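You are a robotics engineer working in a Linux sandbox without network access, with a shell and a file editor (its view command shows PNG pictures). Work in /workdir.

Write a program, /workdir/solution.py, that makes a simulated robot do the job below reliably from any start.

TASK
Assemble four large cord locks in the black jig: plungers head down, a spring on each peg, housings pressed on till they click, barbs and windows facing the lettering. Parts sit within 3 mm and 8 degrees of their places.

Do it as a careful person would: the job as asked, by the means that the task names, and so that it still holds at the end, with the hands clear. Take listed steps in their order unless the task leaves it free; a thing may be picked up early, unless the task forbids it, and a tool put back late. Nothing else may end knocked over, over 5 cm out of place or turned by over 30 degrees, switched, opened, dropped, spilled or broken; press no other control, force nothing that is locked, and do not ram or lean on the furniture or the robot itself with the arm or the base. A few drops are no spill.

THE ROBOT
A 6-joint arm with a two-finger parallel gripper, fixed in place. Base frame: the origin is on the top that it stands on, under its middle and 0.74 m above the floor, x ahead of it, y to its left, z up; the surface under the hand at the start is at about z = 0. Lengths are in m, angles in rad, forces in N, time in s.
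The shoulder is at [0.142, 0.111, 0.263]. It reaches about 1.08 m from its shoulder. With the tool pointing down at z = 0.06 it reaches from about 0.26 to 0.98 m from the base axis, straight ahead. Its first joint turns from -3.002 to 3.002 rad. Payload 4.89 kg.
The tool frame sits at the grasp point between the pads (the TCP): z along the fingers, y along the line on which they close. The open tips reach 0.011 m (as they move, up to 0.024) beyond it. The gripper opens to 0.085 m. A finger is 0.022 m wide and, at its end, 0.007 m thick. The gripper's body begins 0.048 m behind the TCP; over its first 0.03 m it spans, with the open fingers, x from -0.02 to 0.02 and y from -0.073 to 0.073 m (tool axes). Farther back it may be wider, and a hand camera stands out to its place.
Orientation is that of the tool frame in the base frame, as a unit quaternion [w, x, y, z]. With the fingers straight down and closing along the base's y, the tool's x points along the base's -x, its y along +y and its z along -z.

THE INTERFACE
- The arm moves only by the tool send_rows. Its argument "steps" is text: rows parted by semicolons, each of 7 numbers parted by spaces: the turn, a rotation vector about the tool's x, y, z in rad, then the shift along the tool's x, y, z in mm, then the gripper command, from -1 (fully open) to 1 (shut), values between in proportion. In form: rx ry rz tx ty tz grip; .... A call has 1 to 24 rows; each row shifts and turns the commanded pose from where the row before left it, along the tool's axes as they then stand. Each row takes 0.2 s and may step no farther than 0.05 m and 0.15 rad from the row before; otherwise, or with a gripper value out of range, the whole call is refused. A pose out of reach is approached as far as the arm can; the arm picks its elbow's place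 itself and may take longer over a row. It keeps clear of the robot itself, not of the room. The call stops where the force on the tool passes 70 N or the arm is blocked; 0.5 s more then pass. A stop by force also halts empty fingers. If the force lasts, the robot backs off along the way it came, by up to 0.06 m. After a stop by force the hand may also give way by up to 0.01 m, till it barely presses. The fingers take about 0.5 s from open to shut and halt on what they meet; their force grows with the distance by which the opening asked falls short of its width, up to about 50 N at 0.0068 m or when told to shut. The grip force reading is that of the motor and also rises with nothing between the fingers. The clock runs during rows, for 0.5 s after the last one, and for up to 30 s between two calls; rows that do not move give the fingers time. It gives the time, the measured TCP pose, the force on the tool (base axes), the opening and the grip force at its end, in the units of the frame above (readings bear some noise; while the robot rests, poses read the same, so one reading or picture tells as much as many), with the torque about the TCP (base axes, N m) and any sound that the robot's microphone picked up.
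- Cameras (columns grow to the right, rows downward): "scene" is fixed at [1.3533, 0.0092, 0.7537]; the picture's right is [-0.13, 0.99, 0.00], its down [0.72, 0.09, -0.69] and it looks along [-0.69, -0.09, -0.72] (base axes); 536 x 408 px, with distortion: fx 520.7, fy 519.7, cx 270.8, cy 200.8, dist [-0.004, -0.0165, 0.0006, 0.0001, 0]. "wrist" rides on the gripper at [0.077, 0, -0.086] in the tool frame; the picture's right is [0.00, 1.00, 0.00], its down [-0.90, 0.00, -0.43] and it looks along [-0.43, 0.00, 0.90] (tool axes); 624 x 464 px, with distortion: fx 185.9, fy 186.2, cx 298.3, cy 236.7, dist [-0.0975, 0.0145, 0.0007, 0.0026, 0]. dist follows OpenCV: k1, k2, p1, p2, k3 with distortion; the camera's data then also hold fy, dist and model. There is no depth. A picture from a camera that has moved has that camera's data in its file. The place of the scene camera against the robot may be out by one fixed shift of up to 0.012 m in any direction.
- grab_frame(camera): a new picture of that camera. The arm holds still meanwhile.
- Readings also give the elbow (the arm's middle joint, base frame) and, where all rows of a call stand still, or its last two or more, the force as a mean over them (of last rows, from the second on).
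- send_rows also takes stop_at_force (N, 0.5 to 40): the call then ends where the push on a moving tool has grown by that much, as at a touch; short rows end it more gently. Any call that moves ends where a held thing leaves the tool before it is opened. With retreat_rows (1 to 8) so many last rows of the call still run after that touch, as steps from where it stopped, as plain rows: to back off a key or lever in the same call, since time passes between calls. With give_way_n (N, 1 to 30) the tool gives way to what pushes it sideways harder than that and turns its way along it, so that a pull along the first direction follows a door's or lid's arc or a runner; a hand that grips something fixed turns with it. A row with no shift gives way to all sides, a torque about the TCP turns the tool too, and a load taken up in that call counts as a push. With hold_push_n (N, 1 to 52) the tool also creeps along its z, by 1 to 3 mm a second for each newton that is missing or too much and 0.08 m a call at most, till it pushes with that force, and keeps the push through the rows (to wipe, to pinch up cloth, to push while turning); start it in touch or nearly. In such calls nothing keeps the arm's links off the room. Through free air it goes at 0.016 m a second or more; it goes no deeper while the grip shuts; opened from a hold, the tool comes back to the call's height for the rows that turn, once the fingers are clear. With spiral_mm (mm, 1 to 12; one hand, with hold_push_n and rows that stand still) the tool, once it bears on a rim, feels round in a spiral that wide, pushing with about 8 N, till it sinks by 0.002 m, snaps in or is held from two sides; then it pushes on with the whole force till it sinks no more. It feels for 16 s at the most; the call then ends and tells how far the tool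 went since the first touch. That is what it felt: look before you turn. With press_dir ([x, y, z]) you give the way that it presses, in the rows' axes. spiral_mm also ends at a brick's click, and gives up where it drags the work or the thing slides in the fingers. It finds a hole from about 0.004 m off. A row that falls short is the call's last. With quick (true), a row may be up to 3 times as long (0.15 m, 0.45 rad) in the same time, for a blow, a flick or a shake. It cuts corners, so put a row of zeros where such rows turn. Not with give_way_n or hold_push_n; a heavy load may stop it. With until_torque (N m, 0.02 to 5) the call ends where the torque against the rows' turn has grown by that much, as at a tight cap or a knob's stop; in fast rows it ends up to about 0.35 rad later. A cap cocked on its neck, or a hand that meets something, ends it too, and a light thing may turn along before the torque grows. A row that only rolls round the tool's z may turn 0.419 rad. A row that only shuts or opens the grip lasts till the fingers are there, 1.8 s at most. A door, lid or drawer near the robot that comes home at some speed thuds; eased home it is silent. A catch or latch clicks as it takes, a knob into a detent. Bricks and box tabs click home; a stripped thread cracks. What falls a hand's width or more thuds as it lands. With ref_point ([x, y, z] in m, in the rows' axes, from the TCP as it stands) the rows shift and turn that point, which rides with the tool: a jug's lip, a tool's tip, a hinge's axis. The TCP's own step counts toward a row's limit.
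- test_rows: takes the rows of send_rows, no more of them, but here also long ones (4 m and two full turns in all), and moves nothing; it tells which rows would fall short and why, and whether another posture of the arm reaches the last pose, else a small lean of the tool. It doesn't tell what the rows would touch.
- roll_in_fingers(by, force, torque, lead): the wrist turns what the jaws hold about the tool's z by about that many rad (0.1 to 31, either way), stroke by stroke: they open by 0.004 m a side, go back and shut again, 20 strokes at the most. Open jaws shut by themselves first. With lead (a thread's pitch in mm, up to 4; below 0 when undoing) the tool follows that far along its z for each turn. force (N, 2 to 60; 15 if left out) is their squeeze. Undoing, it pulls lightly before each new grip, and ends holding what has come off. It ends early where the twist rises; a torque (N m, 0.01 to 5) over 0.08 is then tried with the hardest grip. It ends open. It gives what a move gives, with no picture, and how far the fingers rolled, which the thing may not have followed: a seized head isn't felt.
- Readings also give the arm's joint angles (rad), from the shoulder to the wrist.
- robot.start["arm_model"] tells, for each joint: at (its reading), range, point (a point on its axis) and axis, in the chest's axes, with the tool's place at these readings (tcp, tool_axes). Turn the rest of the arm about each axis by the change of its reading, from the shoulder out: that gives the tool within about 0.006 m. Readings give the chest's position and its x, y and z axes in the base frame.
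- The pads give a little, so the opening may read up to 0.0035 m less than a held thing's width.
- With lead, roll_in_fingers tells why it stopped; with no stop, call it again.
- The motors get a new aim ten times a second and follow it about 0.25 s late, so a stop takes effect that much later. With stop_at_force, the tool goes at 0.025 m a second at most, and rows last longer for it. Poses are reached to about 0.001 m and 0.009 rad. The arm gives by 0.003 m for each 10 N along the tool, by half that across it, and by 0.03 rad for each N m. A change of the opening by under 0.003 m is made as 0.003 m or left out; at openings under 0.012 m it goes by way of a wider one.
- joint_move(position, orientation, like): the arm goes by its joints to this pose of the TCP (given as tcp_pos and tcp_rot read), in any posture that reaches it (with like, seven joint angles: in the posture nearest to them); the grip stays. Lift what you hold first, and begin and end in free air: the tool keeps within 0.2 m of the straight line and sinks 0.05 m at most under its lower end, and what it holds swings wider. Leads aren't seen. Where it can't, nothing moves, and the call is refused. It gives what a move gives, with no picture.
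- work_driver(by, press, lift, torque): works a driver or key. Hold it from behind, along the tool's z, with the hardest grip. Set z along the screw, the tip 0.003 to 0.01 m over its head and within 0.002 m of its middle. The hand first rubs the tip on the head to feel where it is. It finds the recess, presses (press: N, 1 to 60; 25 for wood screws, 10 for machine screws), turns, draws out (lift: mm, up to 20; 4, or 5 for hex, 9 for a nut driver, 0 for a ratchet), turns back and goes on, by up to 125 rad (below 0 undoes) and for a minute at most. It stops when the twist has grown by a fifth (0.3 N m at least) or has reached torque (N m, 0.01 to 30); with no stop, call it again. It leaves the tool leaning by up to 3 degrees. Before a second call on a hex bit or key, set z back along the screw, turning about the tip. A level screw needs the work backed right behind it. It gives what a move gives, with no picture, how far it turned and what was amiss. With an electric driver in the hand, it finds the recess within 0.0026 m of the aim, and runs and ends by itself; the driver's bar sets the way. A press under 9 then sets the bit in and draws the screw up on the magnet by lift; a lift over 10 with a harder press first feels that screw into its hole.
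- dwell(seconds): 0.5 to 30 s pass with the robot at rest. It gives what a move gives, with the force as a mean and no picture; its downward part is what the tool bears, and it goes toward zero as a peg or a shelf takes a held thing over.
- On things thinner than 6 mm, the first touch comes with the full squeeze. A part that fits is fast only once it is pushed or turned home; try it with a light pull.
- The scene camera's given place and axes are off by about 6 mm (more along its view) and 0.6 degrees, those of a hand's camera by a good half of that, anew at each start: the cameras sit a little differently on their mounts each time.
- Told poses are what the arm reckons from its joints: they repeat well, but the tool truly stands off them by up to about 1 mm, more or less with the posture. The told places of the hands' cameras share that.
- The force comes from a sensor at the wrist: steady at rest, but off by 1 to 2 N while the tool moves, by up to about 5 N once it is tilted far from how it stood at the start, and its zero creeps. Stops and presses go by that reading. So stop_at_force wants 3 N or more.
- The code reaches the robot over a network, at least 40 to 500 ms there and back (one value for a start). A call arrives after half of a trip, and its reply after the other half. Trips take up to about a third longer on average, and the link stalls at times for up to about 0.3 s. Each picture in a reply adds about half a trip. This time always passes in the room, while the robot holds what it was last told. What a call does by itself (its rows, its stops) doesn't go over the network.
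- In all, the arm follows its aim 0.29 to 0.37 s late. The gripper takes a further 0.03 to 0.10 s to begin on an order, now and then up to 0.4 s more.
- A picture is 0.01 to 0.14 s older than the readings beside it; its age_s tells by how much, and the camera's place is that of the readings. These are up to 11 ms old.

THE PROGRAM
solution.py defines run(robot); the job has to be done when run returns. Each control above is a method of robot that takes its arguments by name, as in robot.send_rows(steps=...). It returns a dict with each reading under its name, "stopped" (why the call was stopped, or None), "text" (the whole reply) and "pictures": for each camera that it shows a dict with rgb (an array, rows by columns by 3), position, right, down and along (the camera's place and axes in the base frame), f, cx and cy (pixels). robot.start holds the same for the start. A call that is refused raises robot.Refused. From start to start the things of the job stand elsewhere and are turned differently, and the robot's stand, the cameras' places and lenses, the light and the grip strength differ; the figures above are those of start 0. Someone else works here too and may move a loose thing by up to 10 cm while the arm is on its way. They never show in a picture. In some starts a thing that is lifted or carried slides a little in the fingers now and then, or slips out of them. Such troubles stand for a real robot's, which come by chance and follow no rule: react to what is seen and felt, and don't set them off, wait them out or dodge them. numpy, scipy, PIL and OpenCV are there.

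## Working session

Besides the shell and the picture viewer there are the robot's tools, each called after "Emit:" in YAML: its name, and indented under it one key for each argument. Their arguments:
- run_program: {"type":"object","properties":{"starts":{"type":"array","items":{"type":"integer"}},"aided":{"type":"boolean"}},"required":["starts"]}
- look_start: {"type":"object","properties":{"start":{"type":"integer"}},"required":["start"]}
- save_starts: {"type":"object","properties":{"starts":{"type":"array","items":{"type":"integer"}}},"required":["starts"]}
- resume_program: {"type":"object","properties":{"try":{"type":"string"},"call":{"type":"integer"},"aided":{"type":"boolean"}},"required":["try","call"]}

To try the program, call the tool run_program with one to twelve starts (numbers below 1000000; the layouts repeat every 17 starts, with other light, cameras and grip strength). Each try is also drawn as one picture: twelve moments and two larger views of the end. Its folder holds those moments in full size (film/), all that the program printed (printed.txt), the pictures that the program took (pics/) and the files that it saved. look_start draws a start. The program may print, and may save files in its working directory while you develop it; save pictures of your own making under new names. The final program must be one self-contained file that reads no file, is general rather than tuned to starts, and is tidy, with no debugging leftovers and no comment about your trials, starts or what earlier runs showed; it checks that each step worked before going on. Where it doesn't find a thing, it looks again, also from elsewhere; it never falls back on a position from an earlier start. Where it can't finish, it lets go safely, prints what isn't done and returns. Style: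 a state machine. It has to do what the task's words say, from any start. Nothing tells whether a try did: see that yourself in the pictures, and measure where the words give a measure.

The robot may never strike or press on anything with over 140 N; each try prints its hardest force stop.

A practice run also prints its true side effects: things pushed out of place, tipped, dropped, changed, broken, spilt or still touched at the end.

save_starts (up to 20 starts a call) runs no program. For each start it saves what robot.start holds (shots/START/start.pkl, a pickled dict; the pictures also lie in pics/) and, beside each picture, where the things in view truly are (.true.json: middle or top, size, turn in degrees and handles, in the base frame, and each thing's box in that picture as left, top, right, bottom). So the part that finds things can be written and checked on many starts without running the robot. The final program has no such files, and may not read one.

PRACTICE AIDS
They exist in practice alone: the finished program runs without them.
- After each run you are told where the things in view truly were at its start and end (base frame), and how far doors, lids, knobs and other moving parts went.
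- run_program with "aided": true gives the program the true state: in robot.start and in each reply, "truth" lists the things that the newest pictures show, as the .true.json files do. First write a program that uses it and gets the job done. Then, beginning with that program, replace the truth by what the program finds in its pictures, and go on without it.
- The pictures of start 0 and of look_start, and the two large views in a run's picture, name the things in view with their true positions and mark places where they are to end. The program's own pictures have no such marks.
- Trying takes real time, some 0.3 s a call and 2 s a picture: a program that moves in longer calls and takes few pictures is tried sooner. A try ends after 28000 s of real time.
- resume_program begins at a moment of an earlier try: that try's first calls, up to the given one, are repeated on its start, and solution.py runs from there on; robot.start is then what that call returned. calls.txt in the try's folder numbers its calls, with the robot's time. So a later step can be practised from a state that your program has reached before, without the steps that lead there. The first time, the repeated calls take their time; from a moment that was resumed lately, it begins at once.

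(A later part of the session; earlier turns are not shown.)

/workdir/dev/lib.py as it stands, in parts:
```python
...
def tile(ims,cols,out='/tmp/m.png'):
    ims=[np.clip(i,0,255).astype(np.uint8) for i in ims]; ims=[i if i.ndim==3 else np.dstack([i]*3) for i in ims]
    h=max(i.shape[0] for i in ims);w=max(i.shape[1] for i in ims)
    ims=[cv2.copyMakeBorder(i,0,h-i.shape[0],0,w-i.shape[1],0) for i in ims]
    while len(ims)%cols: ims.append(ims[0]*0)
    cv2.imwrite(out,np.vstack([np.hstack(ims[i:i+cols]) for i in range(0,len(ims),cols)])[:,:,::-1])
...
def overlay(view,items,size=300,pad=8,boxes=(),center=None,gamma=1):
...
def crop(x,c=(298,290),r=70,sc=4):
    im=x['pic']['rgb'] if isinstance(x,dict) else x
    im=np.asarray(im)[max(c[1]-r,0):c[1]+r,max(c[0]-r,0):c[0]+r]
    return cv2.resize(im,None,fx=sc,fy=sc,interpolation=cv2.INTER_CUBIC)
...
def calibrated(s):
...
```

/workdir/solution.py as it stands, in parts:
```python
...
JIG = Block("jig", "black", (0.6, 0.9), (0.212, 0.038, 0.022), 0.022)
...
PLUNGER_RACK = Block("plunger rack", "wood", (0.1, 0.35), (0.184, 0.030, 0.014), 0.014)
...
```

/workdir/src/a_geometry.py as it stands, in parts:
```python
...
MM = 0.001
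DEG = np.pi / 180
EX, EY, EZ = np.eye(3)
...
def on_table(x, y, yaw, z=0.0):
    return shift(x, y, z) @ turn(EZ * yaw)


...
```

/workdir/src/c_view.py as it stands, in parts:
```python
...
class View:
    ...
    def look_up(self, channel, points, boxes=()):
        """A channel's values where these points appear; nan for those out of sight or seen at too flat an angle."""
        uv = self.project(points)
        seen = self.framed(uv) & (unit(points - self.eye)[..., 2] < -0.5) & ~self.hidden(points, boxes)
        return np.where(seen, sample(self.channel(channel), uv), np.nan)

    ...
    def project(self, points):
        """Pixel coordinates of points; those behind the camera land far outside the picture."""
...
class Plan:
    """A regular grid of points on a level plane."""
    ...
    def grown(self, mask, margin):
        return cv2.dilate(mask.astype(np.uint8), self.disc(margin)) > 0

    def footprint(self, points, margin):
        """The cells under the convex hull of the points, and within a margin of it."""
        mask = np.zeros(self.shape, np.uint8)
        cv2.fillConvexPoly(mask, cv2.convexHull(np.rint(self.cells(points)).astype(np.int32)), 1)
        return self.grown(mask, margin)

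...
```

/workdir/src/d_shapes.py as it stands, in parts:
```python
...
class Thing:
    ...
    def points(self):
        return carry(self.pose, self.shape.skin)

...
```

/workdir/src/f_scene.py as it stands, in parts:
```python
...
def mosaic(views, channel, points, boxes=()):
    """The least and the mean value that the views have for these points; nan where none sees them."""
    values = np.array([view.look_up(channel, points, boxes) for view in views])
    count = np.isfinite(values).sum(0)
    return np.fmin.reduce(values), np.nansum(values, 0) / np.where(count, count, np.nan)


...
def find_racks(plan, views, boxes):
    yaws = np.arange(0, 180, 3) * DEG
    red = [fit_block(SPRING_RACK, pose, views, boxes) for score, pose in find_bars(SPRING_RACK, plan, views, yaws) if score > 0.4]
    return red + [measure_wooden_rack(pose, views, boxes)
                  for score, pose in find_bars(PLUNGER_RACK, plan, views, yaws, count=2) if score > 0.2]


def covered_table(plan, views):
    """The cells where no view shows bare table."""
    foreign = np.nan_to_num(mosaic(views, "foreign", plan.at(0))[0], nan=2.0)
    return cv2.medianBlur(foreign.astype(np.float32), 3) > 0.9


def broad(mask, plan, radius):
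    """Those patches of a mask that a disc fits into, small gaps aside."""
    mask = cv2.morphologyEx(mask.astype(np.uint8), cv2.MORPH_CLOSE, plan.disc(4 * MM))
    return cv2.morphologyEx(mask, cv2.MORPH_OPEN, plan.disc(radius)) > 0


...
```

View /tmp/m.png

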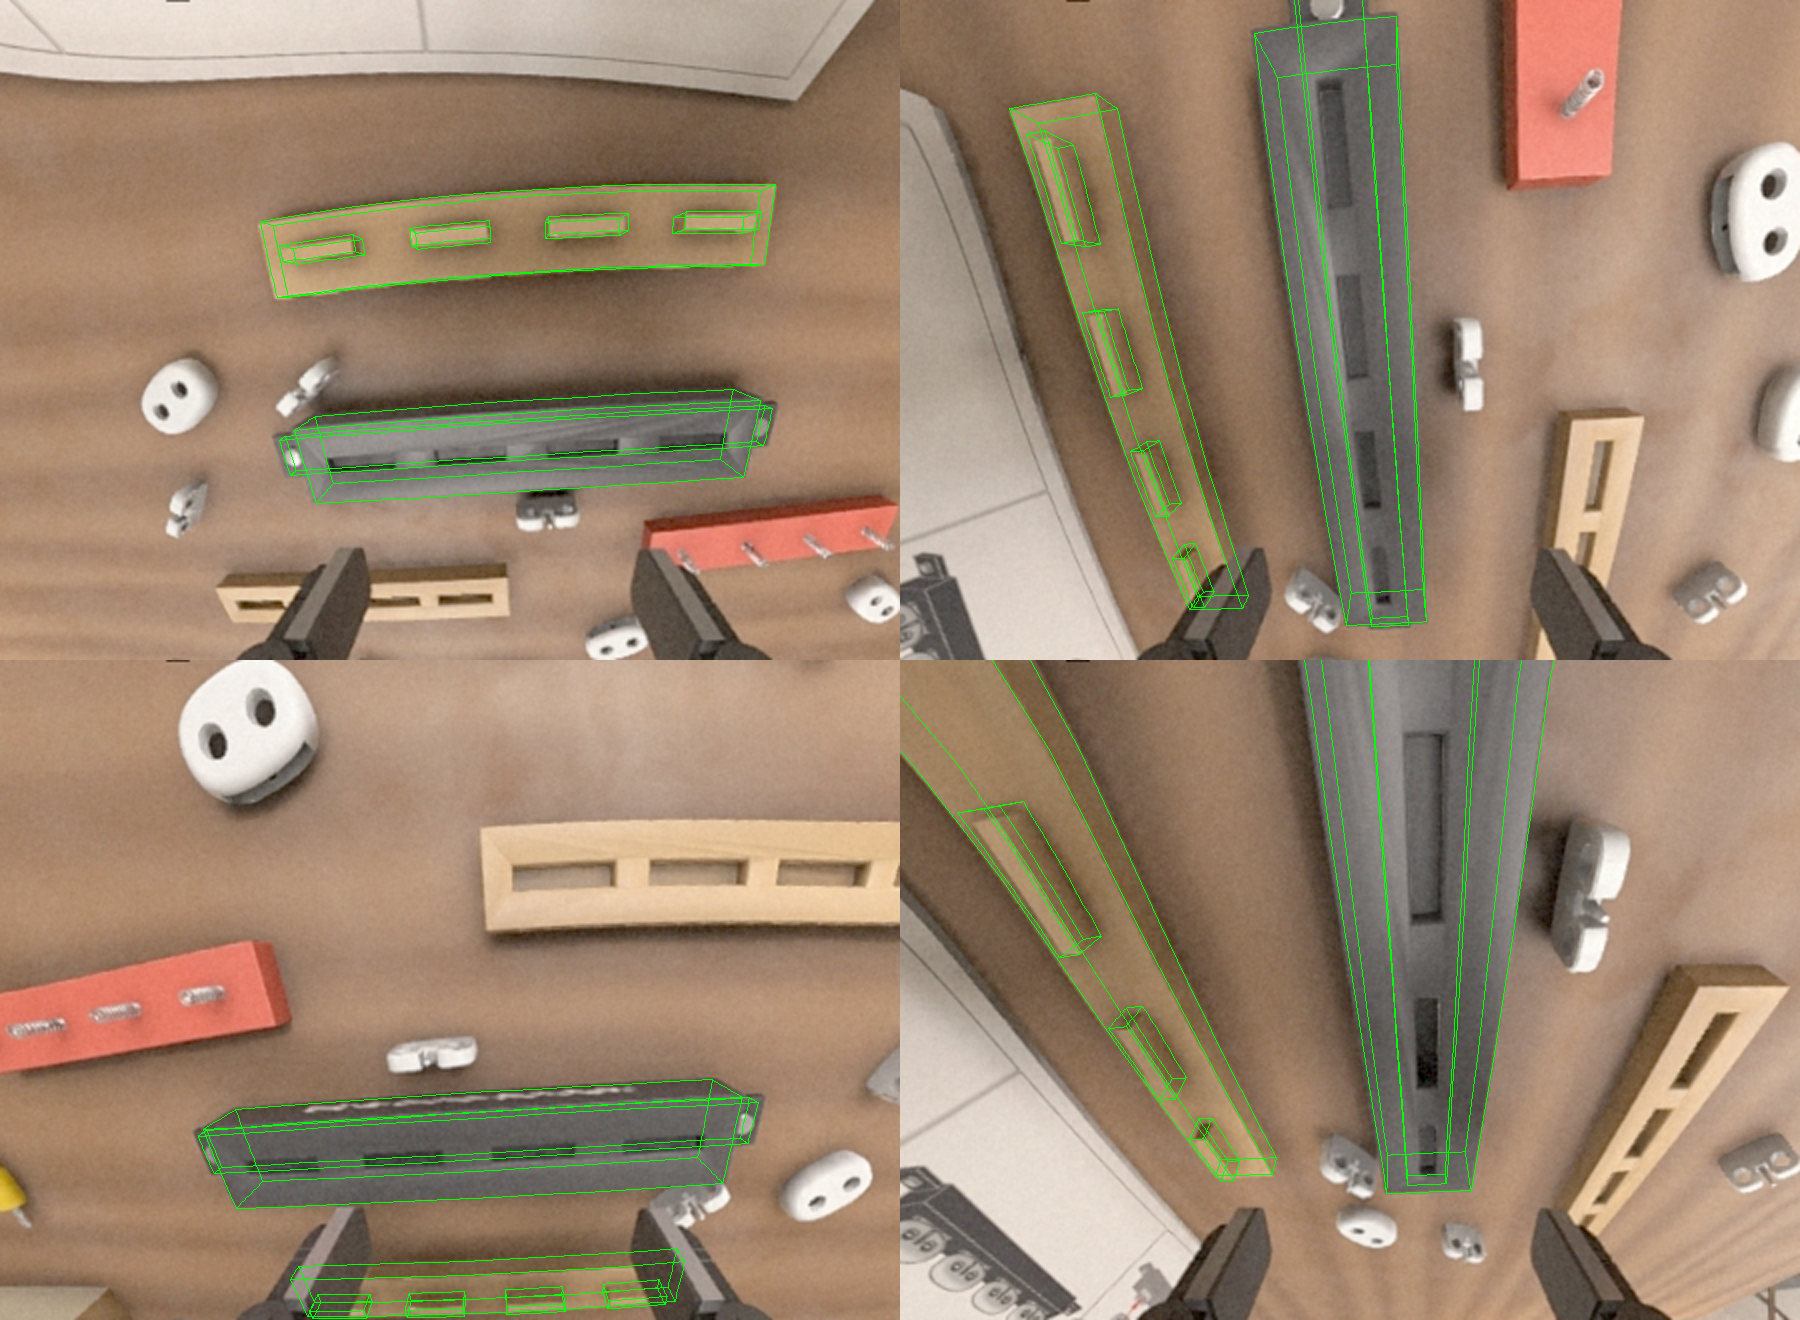

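```bash
cd /workdir && python - <<'E'
p='/workdir/src/f_scene.py'; s=open(p).read()
s=s.replace('''    values = np.array([view.look_up(channel, points, boxes) for view in views])
''','''    values = np.array([np.full(points.shape[:-1], np.nan)] + [view.look_up(channel, points, boxes) for view in views])
''')
open(p,'w').write(s)
E
cat > /tmp/a.py <<'E'
exec(open('/workdir/dev/lib.py').read())
IM=[]
for s in (0,3,11):
    d,m,V,jig=calibrated(s)
    vs=[V[k] for k in V if k[0]=='s' or k in('c0','c2')]
    J=Thing(JIG,jig); plan=Plan(jig,(-.42,-.33),(.42,.33),3*MM)
    racks=find_racks(plan,vs,J.boxes())
    cov=covered_table(plan,vs)
    known=np.any([plan.footprint(b.points(),5*MM) for b in [J]+racks],0)
    bulky=broad(cov&~known,plan,24*MM)
    allowed=~plan.footprint(J.points(),2*MM)&~plan.grown(bulky,12*MM)
    boxes=[b for r in [J]+racks for b in r.boxes()]
    levels = plan.points + EZ * np.array([7, 13, 20])[:, None, None, None] * MM
    white = np.nan_to_num(mosaic(vs, "speck", levels, boxes)[0]).max(0)
    IM.append(cv2.resize(np.dstack([cov*120+known*100,white*255,allowed*80])[::-1].astype(np.uint8),None,fx=2.2,fy=2.2))
d,m,V,jig=calibrated(11)
for name,B in (('plunger rack',PLUNGER_RACK),):
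    t=[t for t in d['truth'] if t['name']==name][0]
    IM+=[overlay(V[k],[(B,on_table(*t['centre'][:2],t['yaw']*DEG))],480,gamma=.7) for k in ('s5','s2','c2')]
for k in ('s2','s5','c0'):
    uv=V[k].project(np.array([[.652,.352,.012]]))[0].astype(int); IM.append(crop(V[k].rgb.astype(np.uint8),uv,30,8))
tile(IM,3)
E
python /tmp/a.py
```

```text
(no output)
```

View /tmp/m.png

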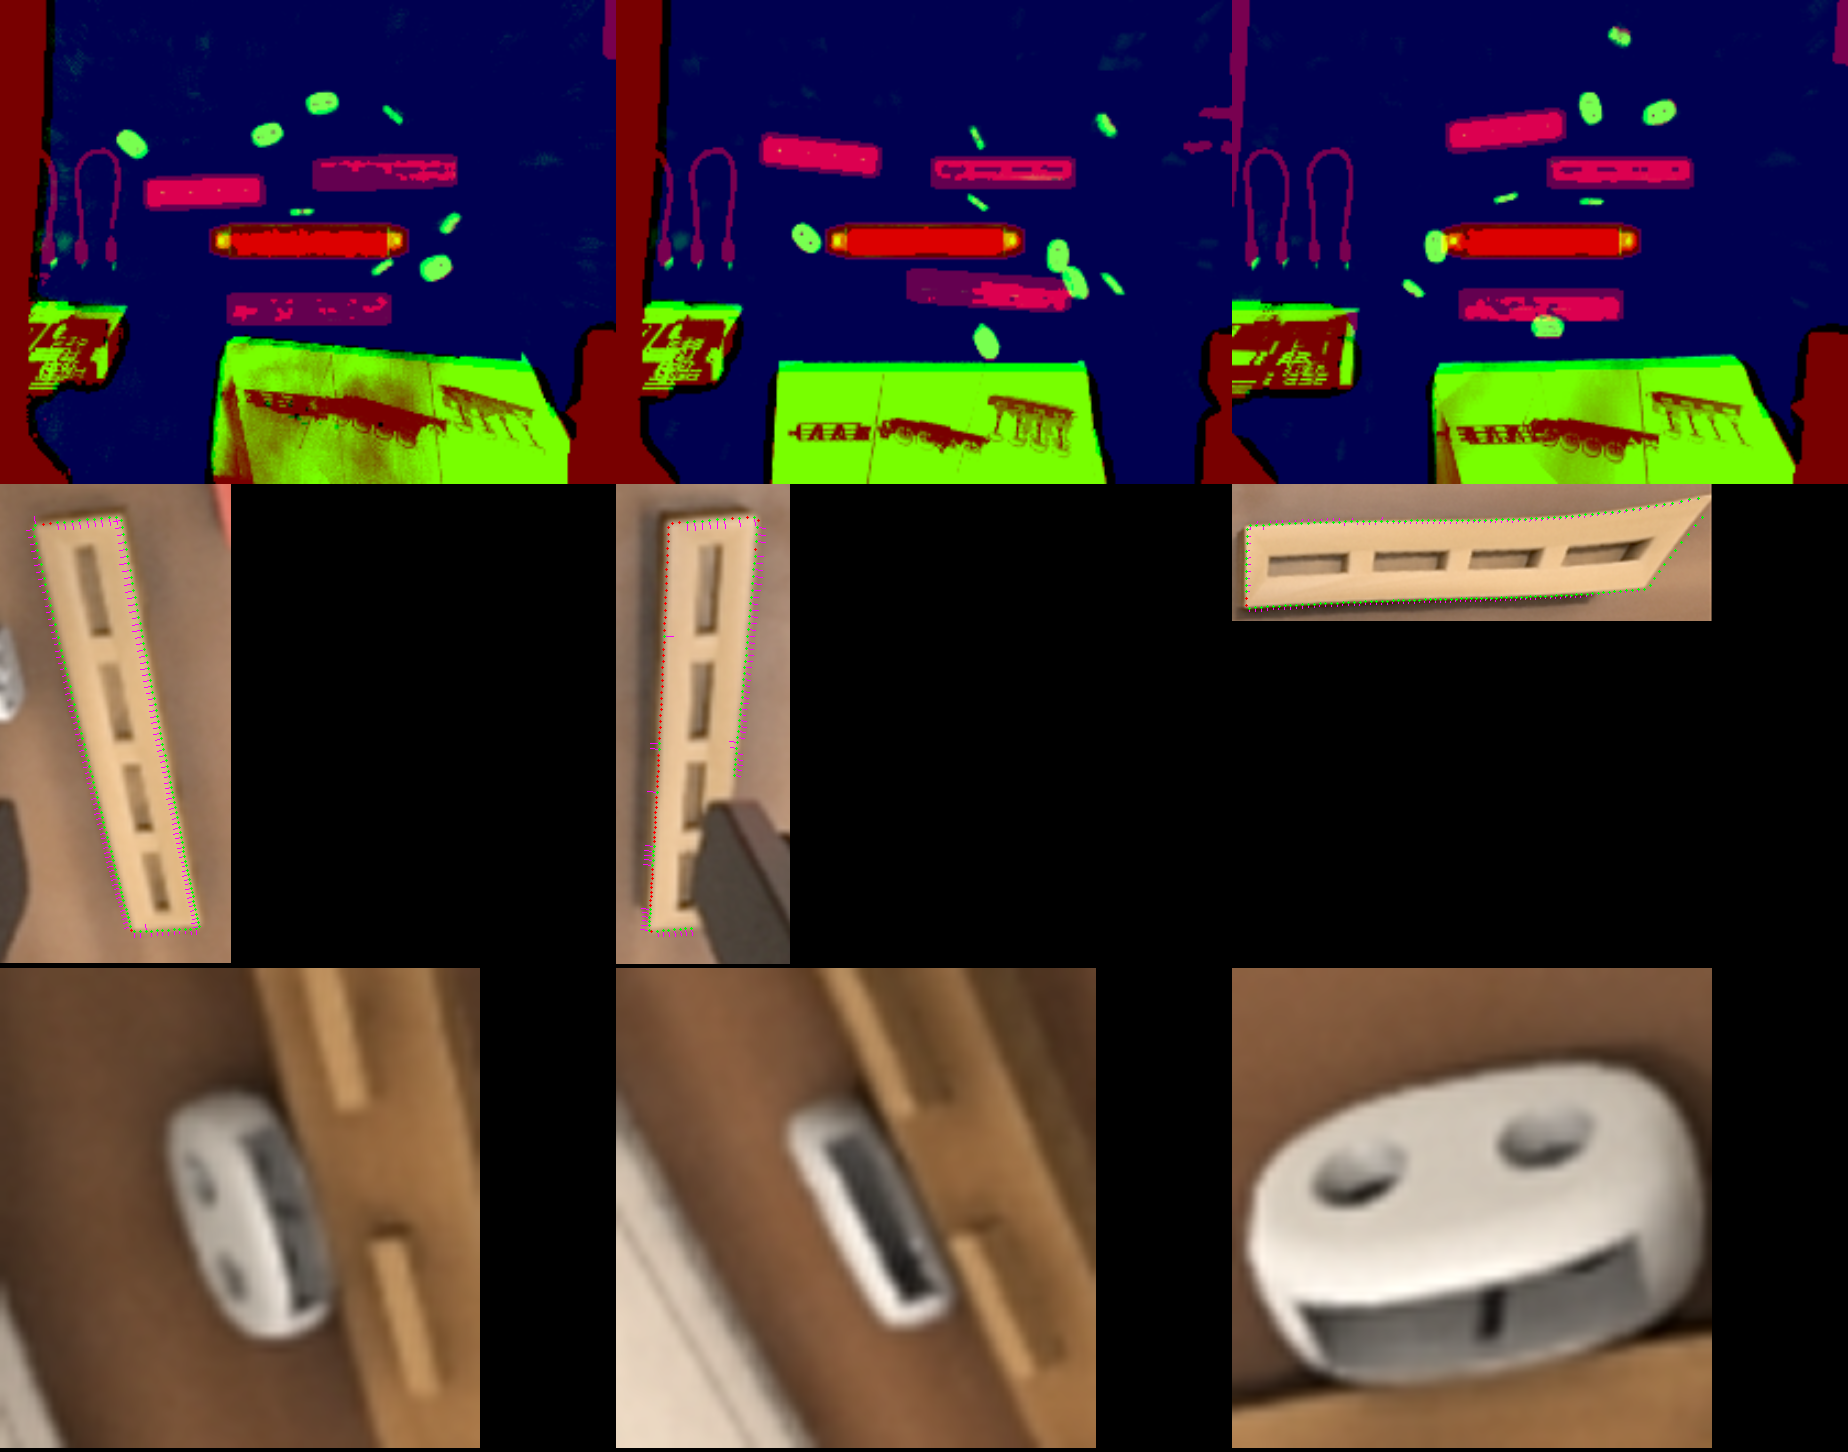

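```bash
cd /workdir; ls; ls src dev; wc -l src/*.py
```

```text
dev
pics
runs
shots
solution.py
src
start0
dev:
ba.py
base.py
c1.py
cal0.pkl
cal1.pkl
cal11.pkl
cal13.pkl
cal14.pkl
cal15.pkl
cal3.pkl
cal6.pkl
cal9.pkl
e1.py
e10.py
e11.py
e12.py
e2.py
e3.py
e4.py
e5.py
e6.py
e7.py
e8.py
e9.py
he0.npy
lib.py
mont.py
t_scene.py
vz.py
xh.py

src:
a_geometry.py
b_arm.py
c_view.py
d_shapes.py
e_fit.py
f_scene.py
  106 src/a_geometry.py
  150 src/b_arm.py
  183 src/c_view.py
  252 src/d_shapes.py
   99 src/e_fit.py
  197 src/f_scene.py
  987 total
```

```bash
cd /workdir; cat src/a_geometry.py src/b_arm.py
```

```text
"""Assembles four cord locks in the jig: plungers, then springs, then housings.

Lengths are in metres; a pose is a 4 x 4 matrix in the robot's base frame.
"""
from dataclasses import dataclass, field

import cv2
import numpy as np
from scipy import ndimage
from scipy.spatial.transform import Rotation

MM = 0.001
DEG = np.pi / 180
EX, EY, EZ = np.eye(3)


# ---------------------------------------------------------------- geometry

def unit(v):
    v = np.asarray(v, float)
    return v / np.maximum(np.linalg.norm(v, axis=-1, keepdims=True), 1e-12)


def wrap(angle):
    return (angle + np.pi) % (2 * np.pi) - np.pi


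def shift(x=0.0, y=0.0, z=0.0):
    pose = np.eye(4)
    pose[:3, 3] = x, y, z
    return pose


def turn(rotvec):
    pose = np.eye(4)
    pose[:3, :3] = cv2.Rodrigues(np.asarray(rotvec, float))[0]
    return pose


def frame(axes, origin):
    pose = np.eye(4)
    pose[:3, :3], pose[:3, 3] = axes, origin
    return pose


def inverse(pose):
    return frame(pose[:3, :3].T, -pose[:3, 3] @ pose[:3, :3])


def carry(pose, points):
    return np.asarray(points, float) @ pose[:3, :3].T + pose[:3, 3]


def rotvec_of(matrix):
    return Rotation.from_matrix(matrix[:3, :3]).as_rotvec()


def nudge(pose, step):
    """The pose turned about its own origin by step[3:] and shifted by step[:3]."""
    return frame(turn(step[3:])[:3, :3] @ pose[:3, :3], pose[:3, 3] + step[:3])


def gap(start, end):
    """The step that nudges one pose onto another."""
    return np.r_[end[:3, 3] - start[:3, 3], rotvec_of(end[:3, :3] @ start[:3, :3].T)]


def heading(pose):
    return np.arctan2(pose[1, 0], pose[0, 0])


def on_table(x, y, yaw, z=0.0):
    return shift(x, y, z) @ turn(EZ * yaw)


def tool_pose(position, yaw, tilt=0.0):
    """Fingers down, the camera looking towards yaw; a tilt swings the fingers that way too."""
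    return shift(*position) @ turn(EZ * yaw) @ turn(EY * (np.pi - tilt))


class Box:
    def __init__(self, pose, low, high):
        low, high = np.asarray(low, float), np.asarray(high, float)
        self.pose = pose @ shift(*(low + high) / 2)
        self.half = np.abs(high - low) / 2

    def local(self, points):
        return (points - self.pose[:3, 3]) @ self.pose[:3, :3]

    def corners(self):
        return carry(self.pose, (np.indices((2, 2, 2)).reshape(3, -1).T * 2 - 1) * self.half)

    def distance(self, points):
        beyond = np.abs(self.local(points)) - self.half
        return np.linalg.norm(np.maximum(beyond, 0), axis=-1) + np.minimum(beyond.max(-1), 0)

    def hides(self, eye, points):
        """Which of the points lie behind or in the box, seen from the eye."""
        start = self.local(eye)
        way = self.local(points) - start
        way = np.where(np.abs(way) < 1e-9, 1e-9, way)
        a, b = (-self.half - start) / way, (self.half - start) / way
        enter, leave = np.minimum(a, b).max(-1), np.maximum(a, b).min(-1)
        return (enter < leave) & (enter < 1) & (leave > 0)


# ---------------------------------------------------------------- the arm

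FULL_OPENING = 0.085
CAMERA_IN_TOOL = shift(0.077, 0.0, -0.086) @ turn(-EY * 0.4449) @ turn(EZ * np.pi / 2)


def tip_reach(opening):
    """How far the fingertips stand beyond the TCP: they swing forward as they close."""
    return np.interp(opening, [0.0, 0.02, 0.045, 0.06, 0.075, 0.085], [0.0243, 0.024, 0.0218, 0.019, 0.015, 0.0113])


def hand_boxes(tool, opening, margin=0.0):
    """The pads, the links behind them and the palm."""
    inner, tip = opening / 2, tip_reach(opening)
    spans = [((0.020, -0.040, -0.150), (0.040, -0.047))]
    for side in (1, -1):
        spans += [((0.011, side * inner, tip - 0.0375), (side * (inner + 0.007), tip)),
                  ((0.0135, side * (inner + 0.003), tip - 0.050), (side * (inner + 0.015), tip - 0.014)),
                  ((0.020, side * (inner / 2 + 0.005), -0.095), (side * (inner * 0.55 + 0.050), tip - 0.040))]
    boxes = [Box(tool, (-x, y0, z0), (x, y1, z1)) for (x, y0, z0), (y1, z1) in spans]
    for box in boxes:
        box.half += margin
    return boxes


class Linkage:
    """Where the arm's links stand for a tool pose, in its elbow-up posture."""
    UPPER_ARM, FOREARM, SIDE_STEP, WRIST_LINK, WRIST_ACROSS, HAND = 0.425, 0.392, 0.134, 0.1, 0.127, 0.242
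    ROLL_LIMIT = 3.0

    def __init__(self, start):
        self.shoulder = np.add(start["chest position"], start["arm_model"]["point"][0])

    def _wrist(self, pose):
        centre = pose[:3, 3] - self.HAND * pose[:3, 2]
        out = centre - self.shoulder
        pan = np.arctan2(out[1], out[0]) - np.arcsin(min(1.0, self.SIDE_STEP / np.hypot(*out[:2])))
        side = np.array([-np.sin(pan), np.cos(pan), 0.0])
        return centre, side, unit(np.cross(pose[:3, 2], side))

    def roll(self, pose):
        """The last joint's angle."""
        link = self._wrist(pose)[2]
        return np.arctan2(link @ pose[:3, 1], -link @ pose[:3, 0])

    def _joints(self, pose):
        centre, side, link = self._wrist(pose)
        knuckle = centre - self.WRIST_LINK * link
        wrist = knuckle - self.WRIST_ACROSS * side
        return centre, knuckle, wrist, side

    def spare_reach(self, pose):
        span = np.linalg.norm(self._joints(pose)[2] - self.shoulder)
        return min(self.UPPER_ARM + self.FOREARM - span, span - 0.25)

    def reaches(self, pose):
        return self.spare_reach(pose) > 6 * MM and abs(self.roll(pose)) < self.ROLL_LIMIT

    def spheres(self, pose):
        """Centres and radii of spheres that cover the wrist and the forearm."""
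        centre, knuckle, wrist, side = self._joints(pose)
        out = wrist - self.shoulder
        span = np.linalg.norm(out)
        along = (self.UPPER_ARM ** 2 - self.FOREARM ** 2 + span ** 2) / (2 * span)
        rise = np.sqrt(max(self.UPPER_ARM ** 2 - along ** 2, 0.0))
        elbow = self.shoulder + along * out / span + rise * unit(np.cross(out, side))
        axis, link = pose[:3, 2], unit(centre - knuckle)
        centres = [centre + 0.08 * axis, centre + 0.04 * axis, centre, centre - 0.03 * axis,
                   centre - 0.05 * link, knuckle, knuckle - 0.03 * link, knuckle - 0.06 * side,
                   wrist, wrist - 0.02 * side]
        centres += [wrist + share * (elbow - wrist) for share in (0.12, 0.24, 0.36, 0.5)]
        return np.array(centres), np.full(len(centres), 0.05)

    def path(self, start, end):
        """Poses along a straight line; the hand rolls the way that its last joint allows."""
        swing = np.cross(start[:3, 2], end[:3, 2])
        swing = unit(swing) * np.arctan2(np.linalg.norm(swing), start[:3, 2] @ end[:3, 2])
        travel = end[:3, 3] - start[:3, 3]
        first, last = self.roll(start), self.roll(end)
        pan = np.arccos(np.clip(self._wrist(start)[1] @ self._wrist(end)[1], -1, 1))
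        turning = np.linalg.norm(swing) + abs(last - first) + pan
        count = int(max(np.linalg.norm(travel) / 0.04, turning / 0.13)) + 1
        poses = []
        for share in np.arange(1, count + 1) / count:
            pose = nudge(start, share * np.r_[travel, swing])
            poses.append(pose @ turn(EZ * (first + share * (last - first) - self.roll(pose))))
        return poses


class Arm:
    """Moves the tool by rows, and keeps track of the pose that they command."""

    def __init__(self, robot):
        self.robot = robot
        self.linkage = Linkage(robot.start)
        self.reading = robot.start
        self.aim = self.pose
        self.opening = FULL_OPENING

    @property
    def pose(self):
        w, x, y, z = self.reading["tcp_rot"]
        return frame(Rotation.from_quat([x, y, z, w]).as_matrix(), self.reading["tcp_pos"])

    @property
    def width(self):
        return self.reading["gripper_width"]

    @property
    def force(self):
        return np.array(self.reading["contact_force"])

    def _rows(self, poses):
        grip = float(np.clip(1 - 2 * self.opening / FULL_OPENING, -1, 1))
        rows = []
        for before, after in zip([self.aim] + poses, poses):
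            step = inverse(before) @ after
            rows.append(" ".join(f"{v:.5f}" for v in (*rotvec_of(step), *step[:3, 3] / MM, grip)))
        return "; ".join(rows)

    def follow(self, poses, **options):
        """Runs through the poses. False if something stopped the arm on the way."""
        for first in range(0, len(poses), 24):
            batch = poses[first:first + 24]
            self.reading = self.robot.send_rows(steps=self._rows(batch), **options)
            miss = gap(batch[-1], self.pose)
            if self.reading["stopped"] or "out of reach" in self.reading["text"]:
                self.aim = self.pose
                return False
            if np.linalg.norm(miss[:3]) > 2 * MM or np.linalg.norm(miss[3:]) > 0.02:
                self.aim = self.pose
            else:
                self.aim = nudge(batch[-1], 0.3 * miss)
        return True

    def move(self, *goals, rest=1, **options):
        poses, start = [], self.aim
        for goal in goals:
            poses += self.linkage.path(start, goal)
            start = goal
        return self.follow(poses + [start] * rest, **options)

    def set_opening(self, opening):
        self.opening = opening
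        self.follow([self.aim])

    def picture(self, camera="wrist"):
        return self.robot.grab_frame(camera=camera)["pictures"][camera]
```

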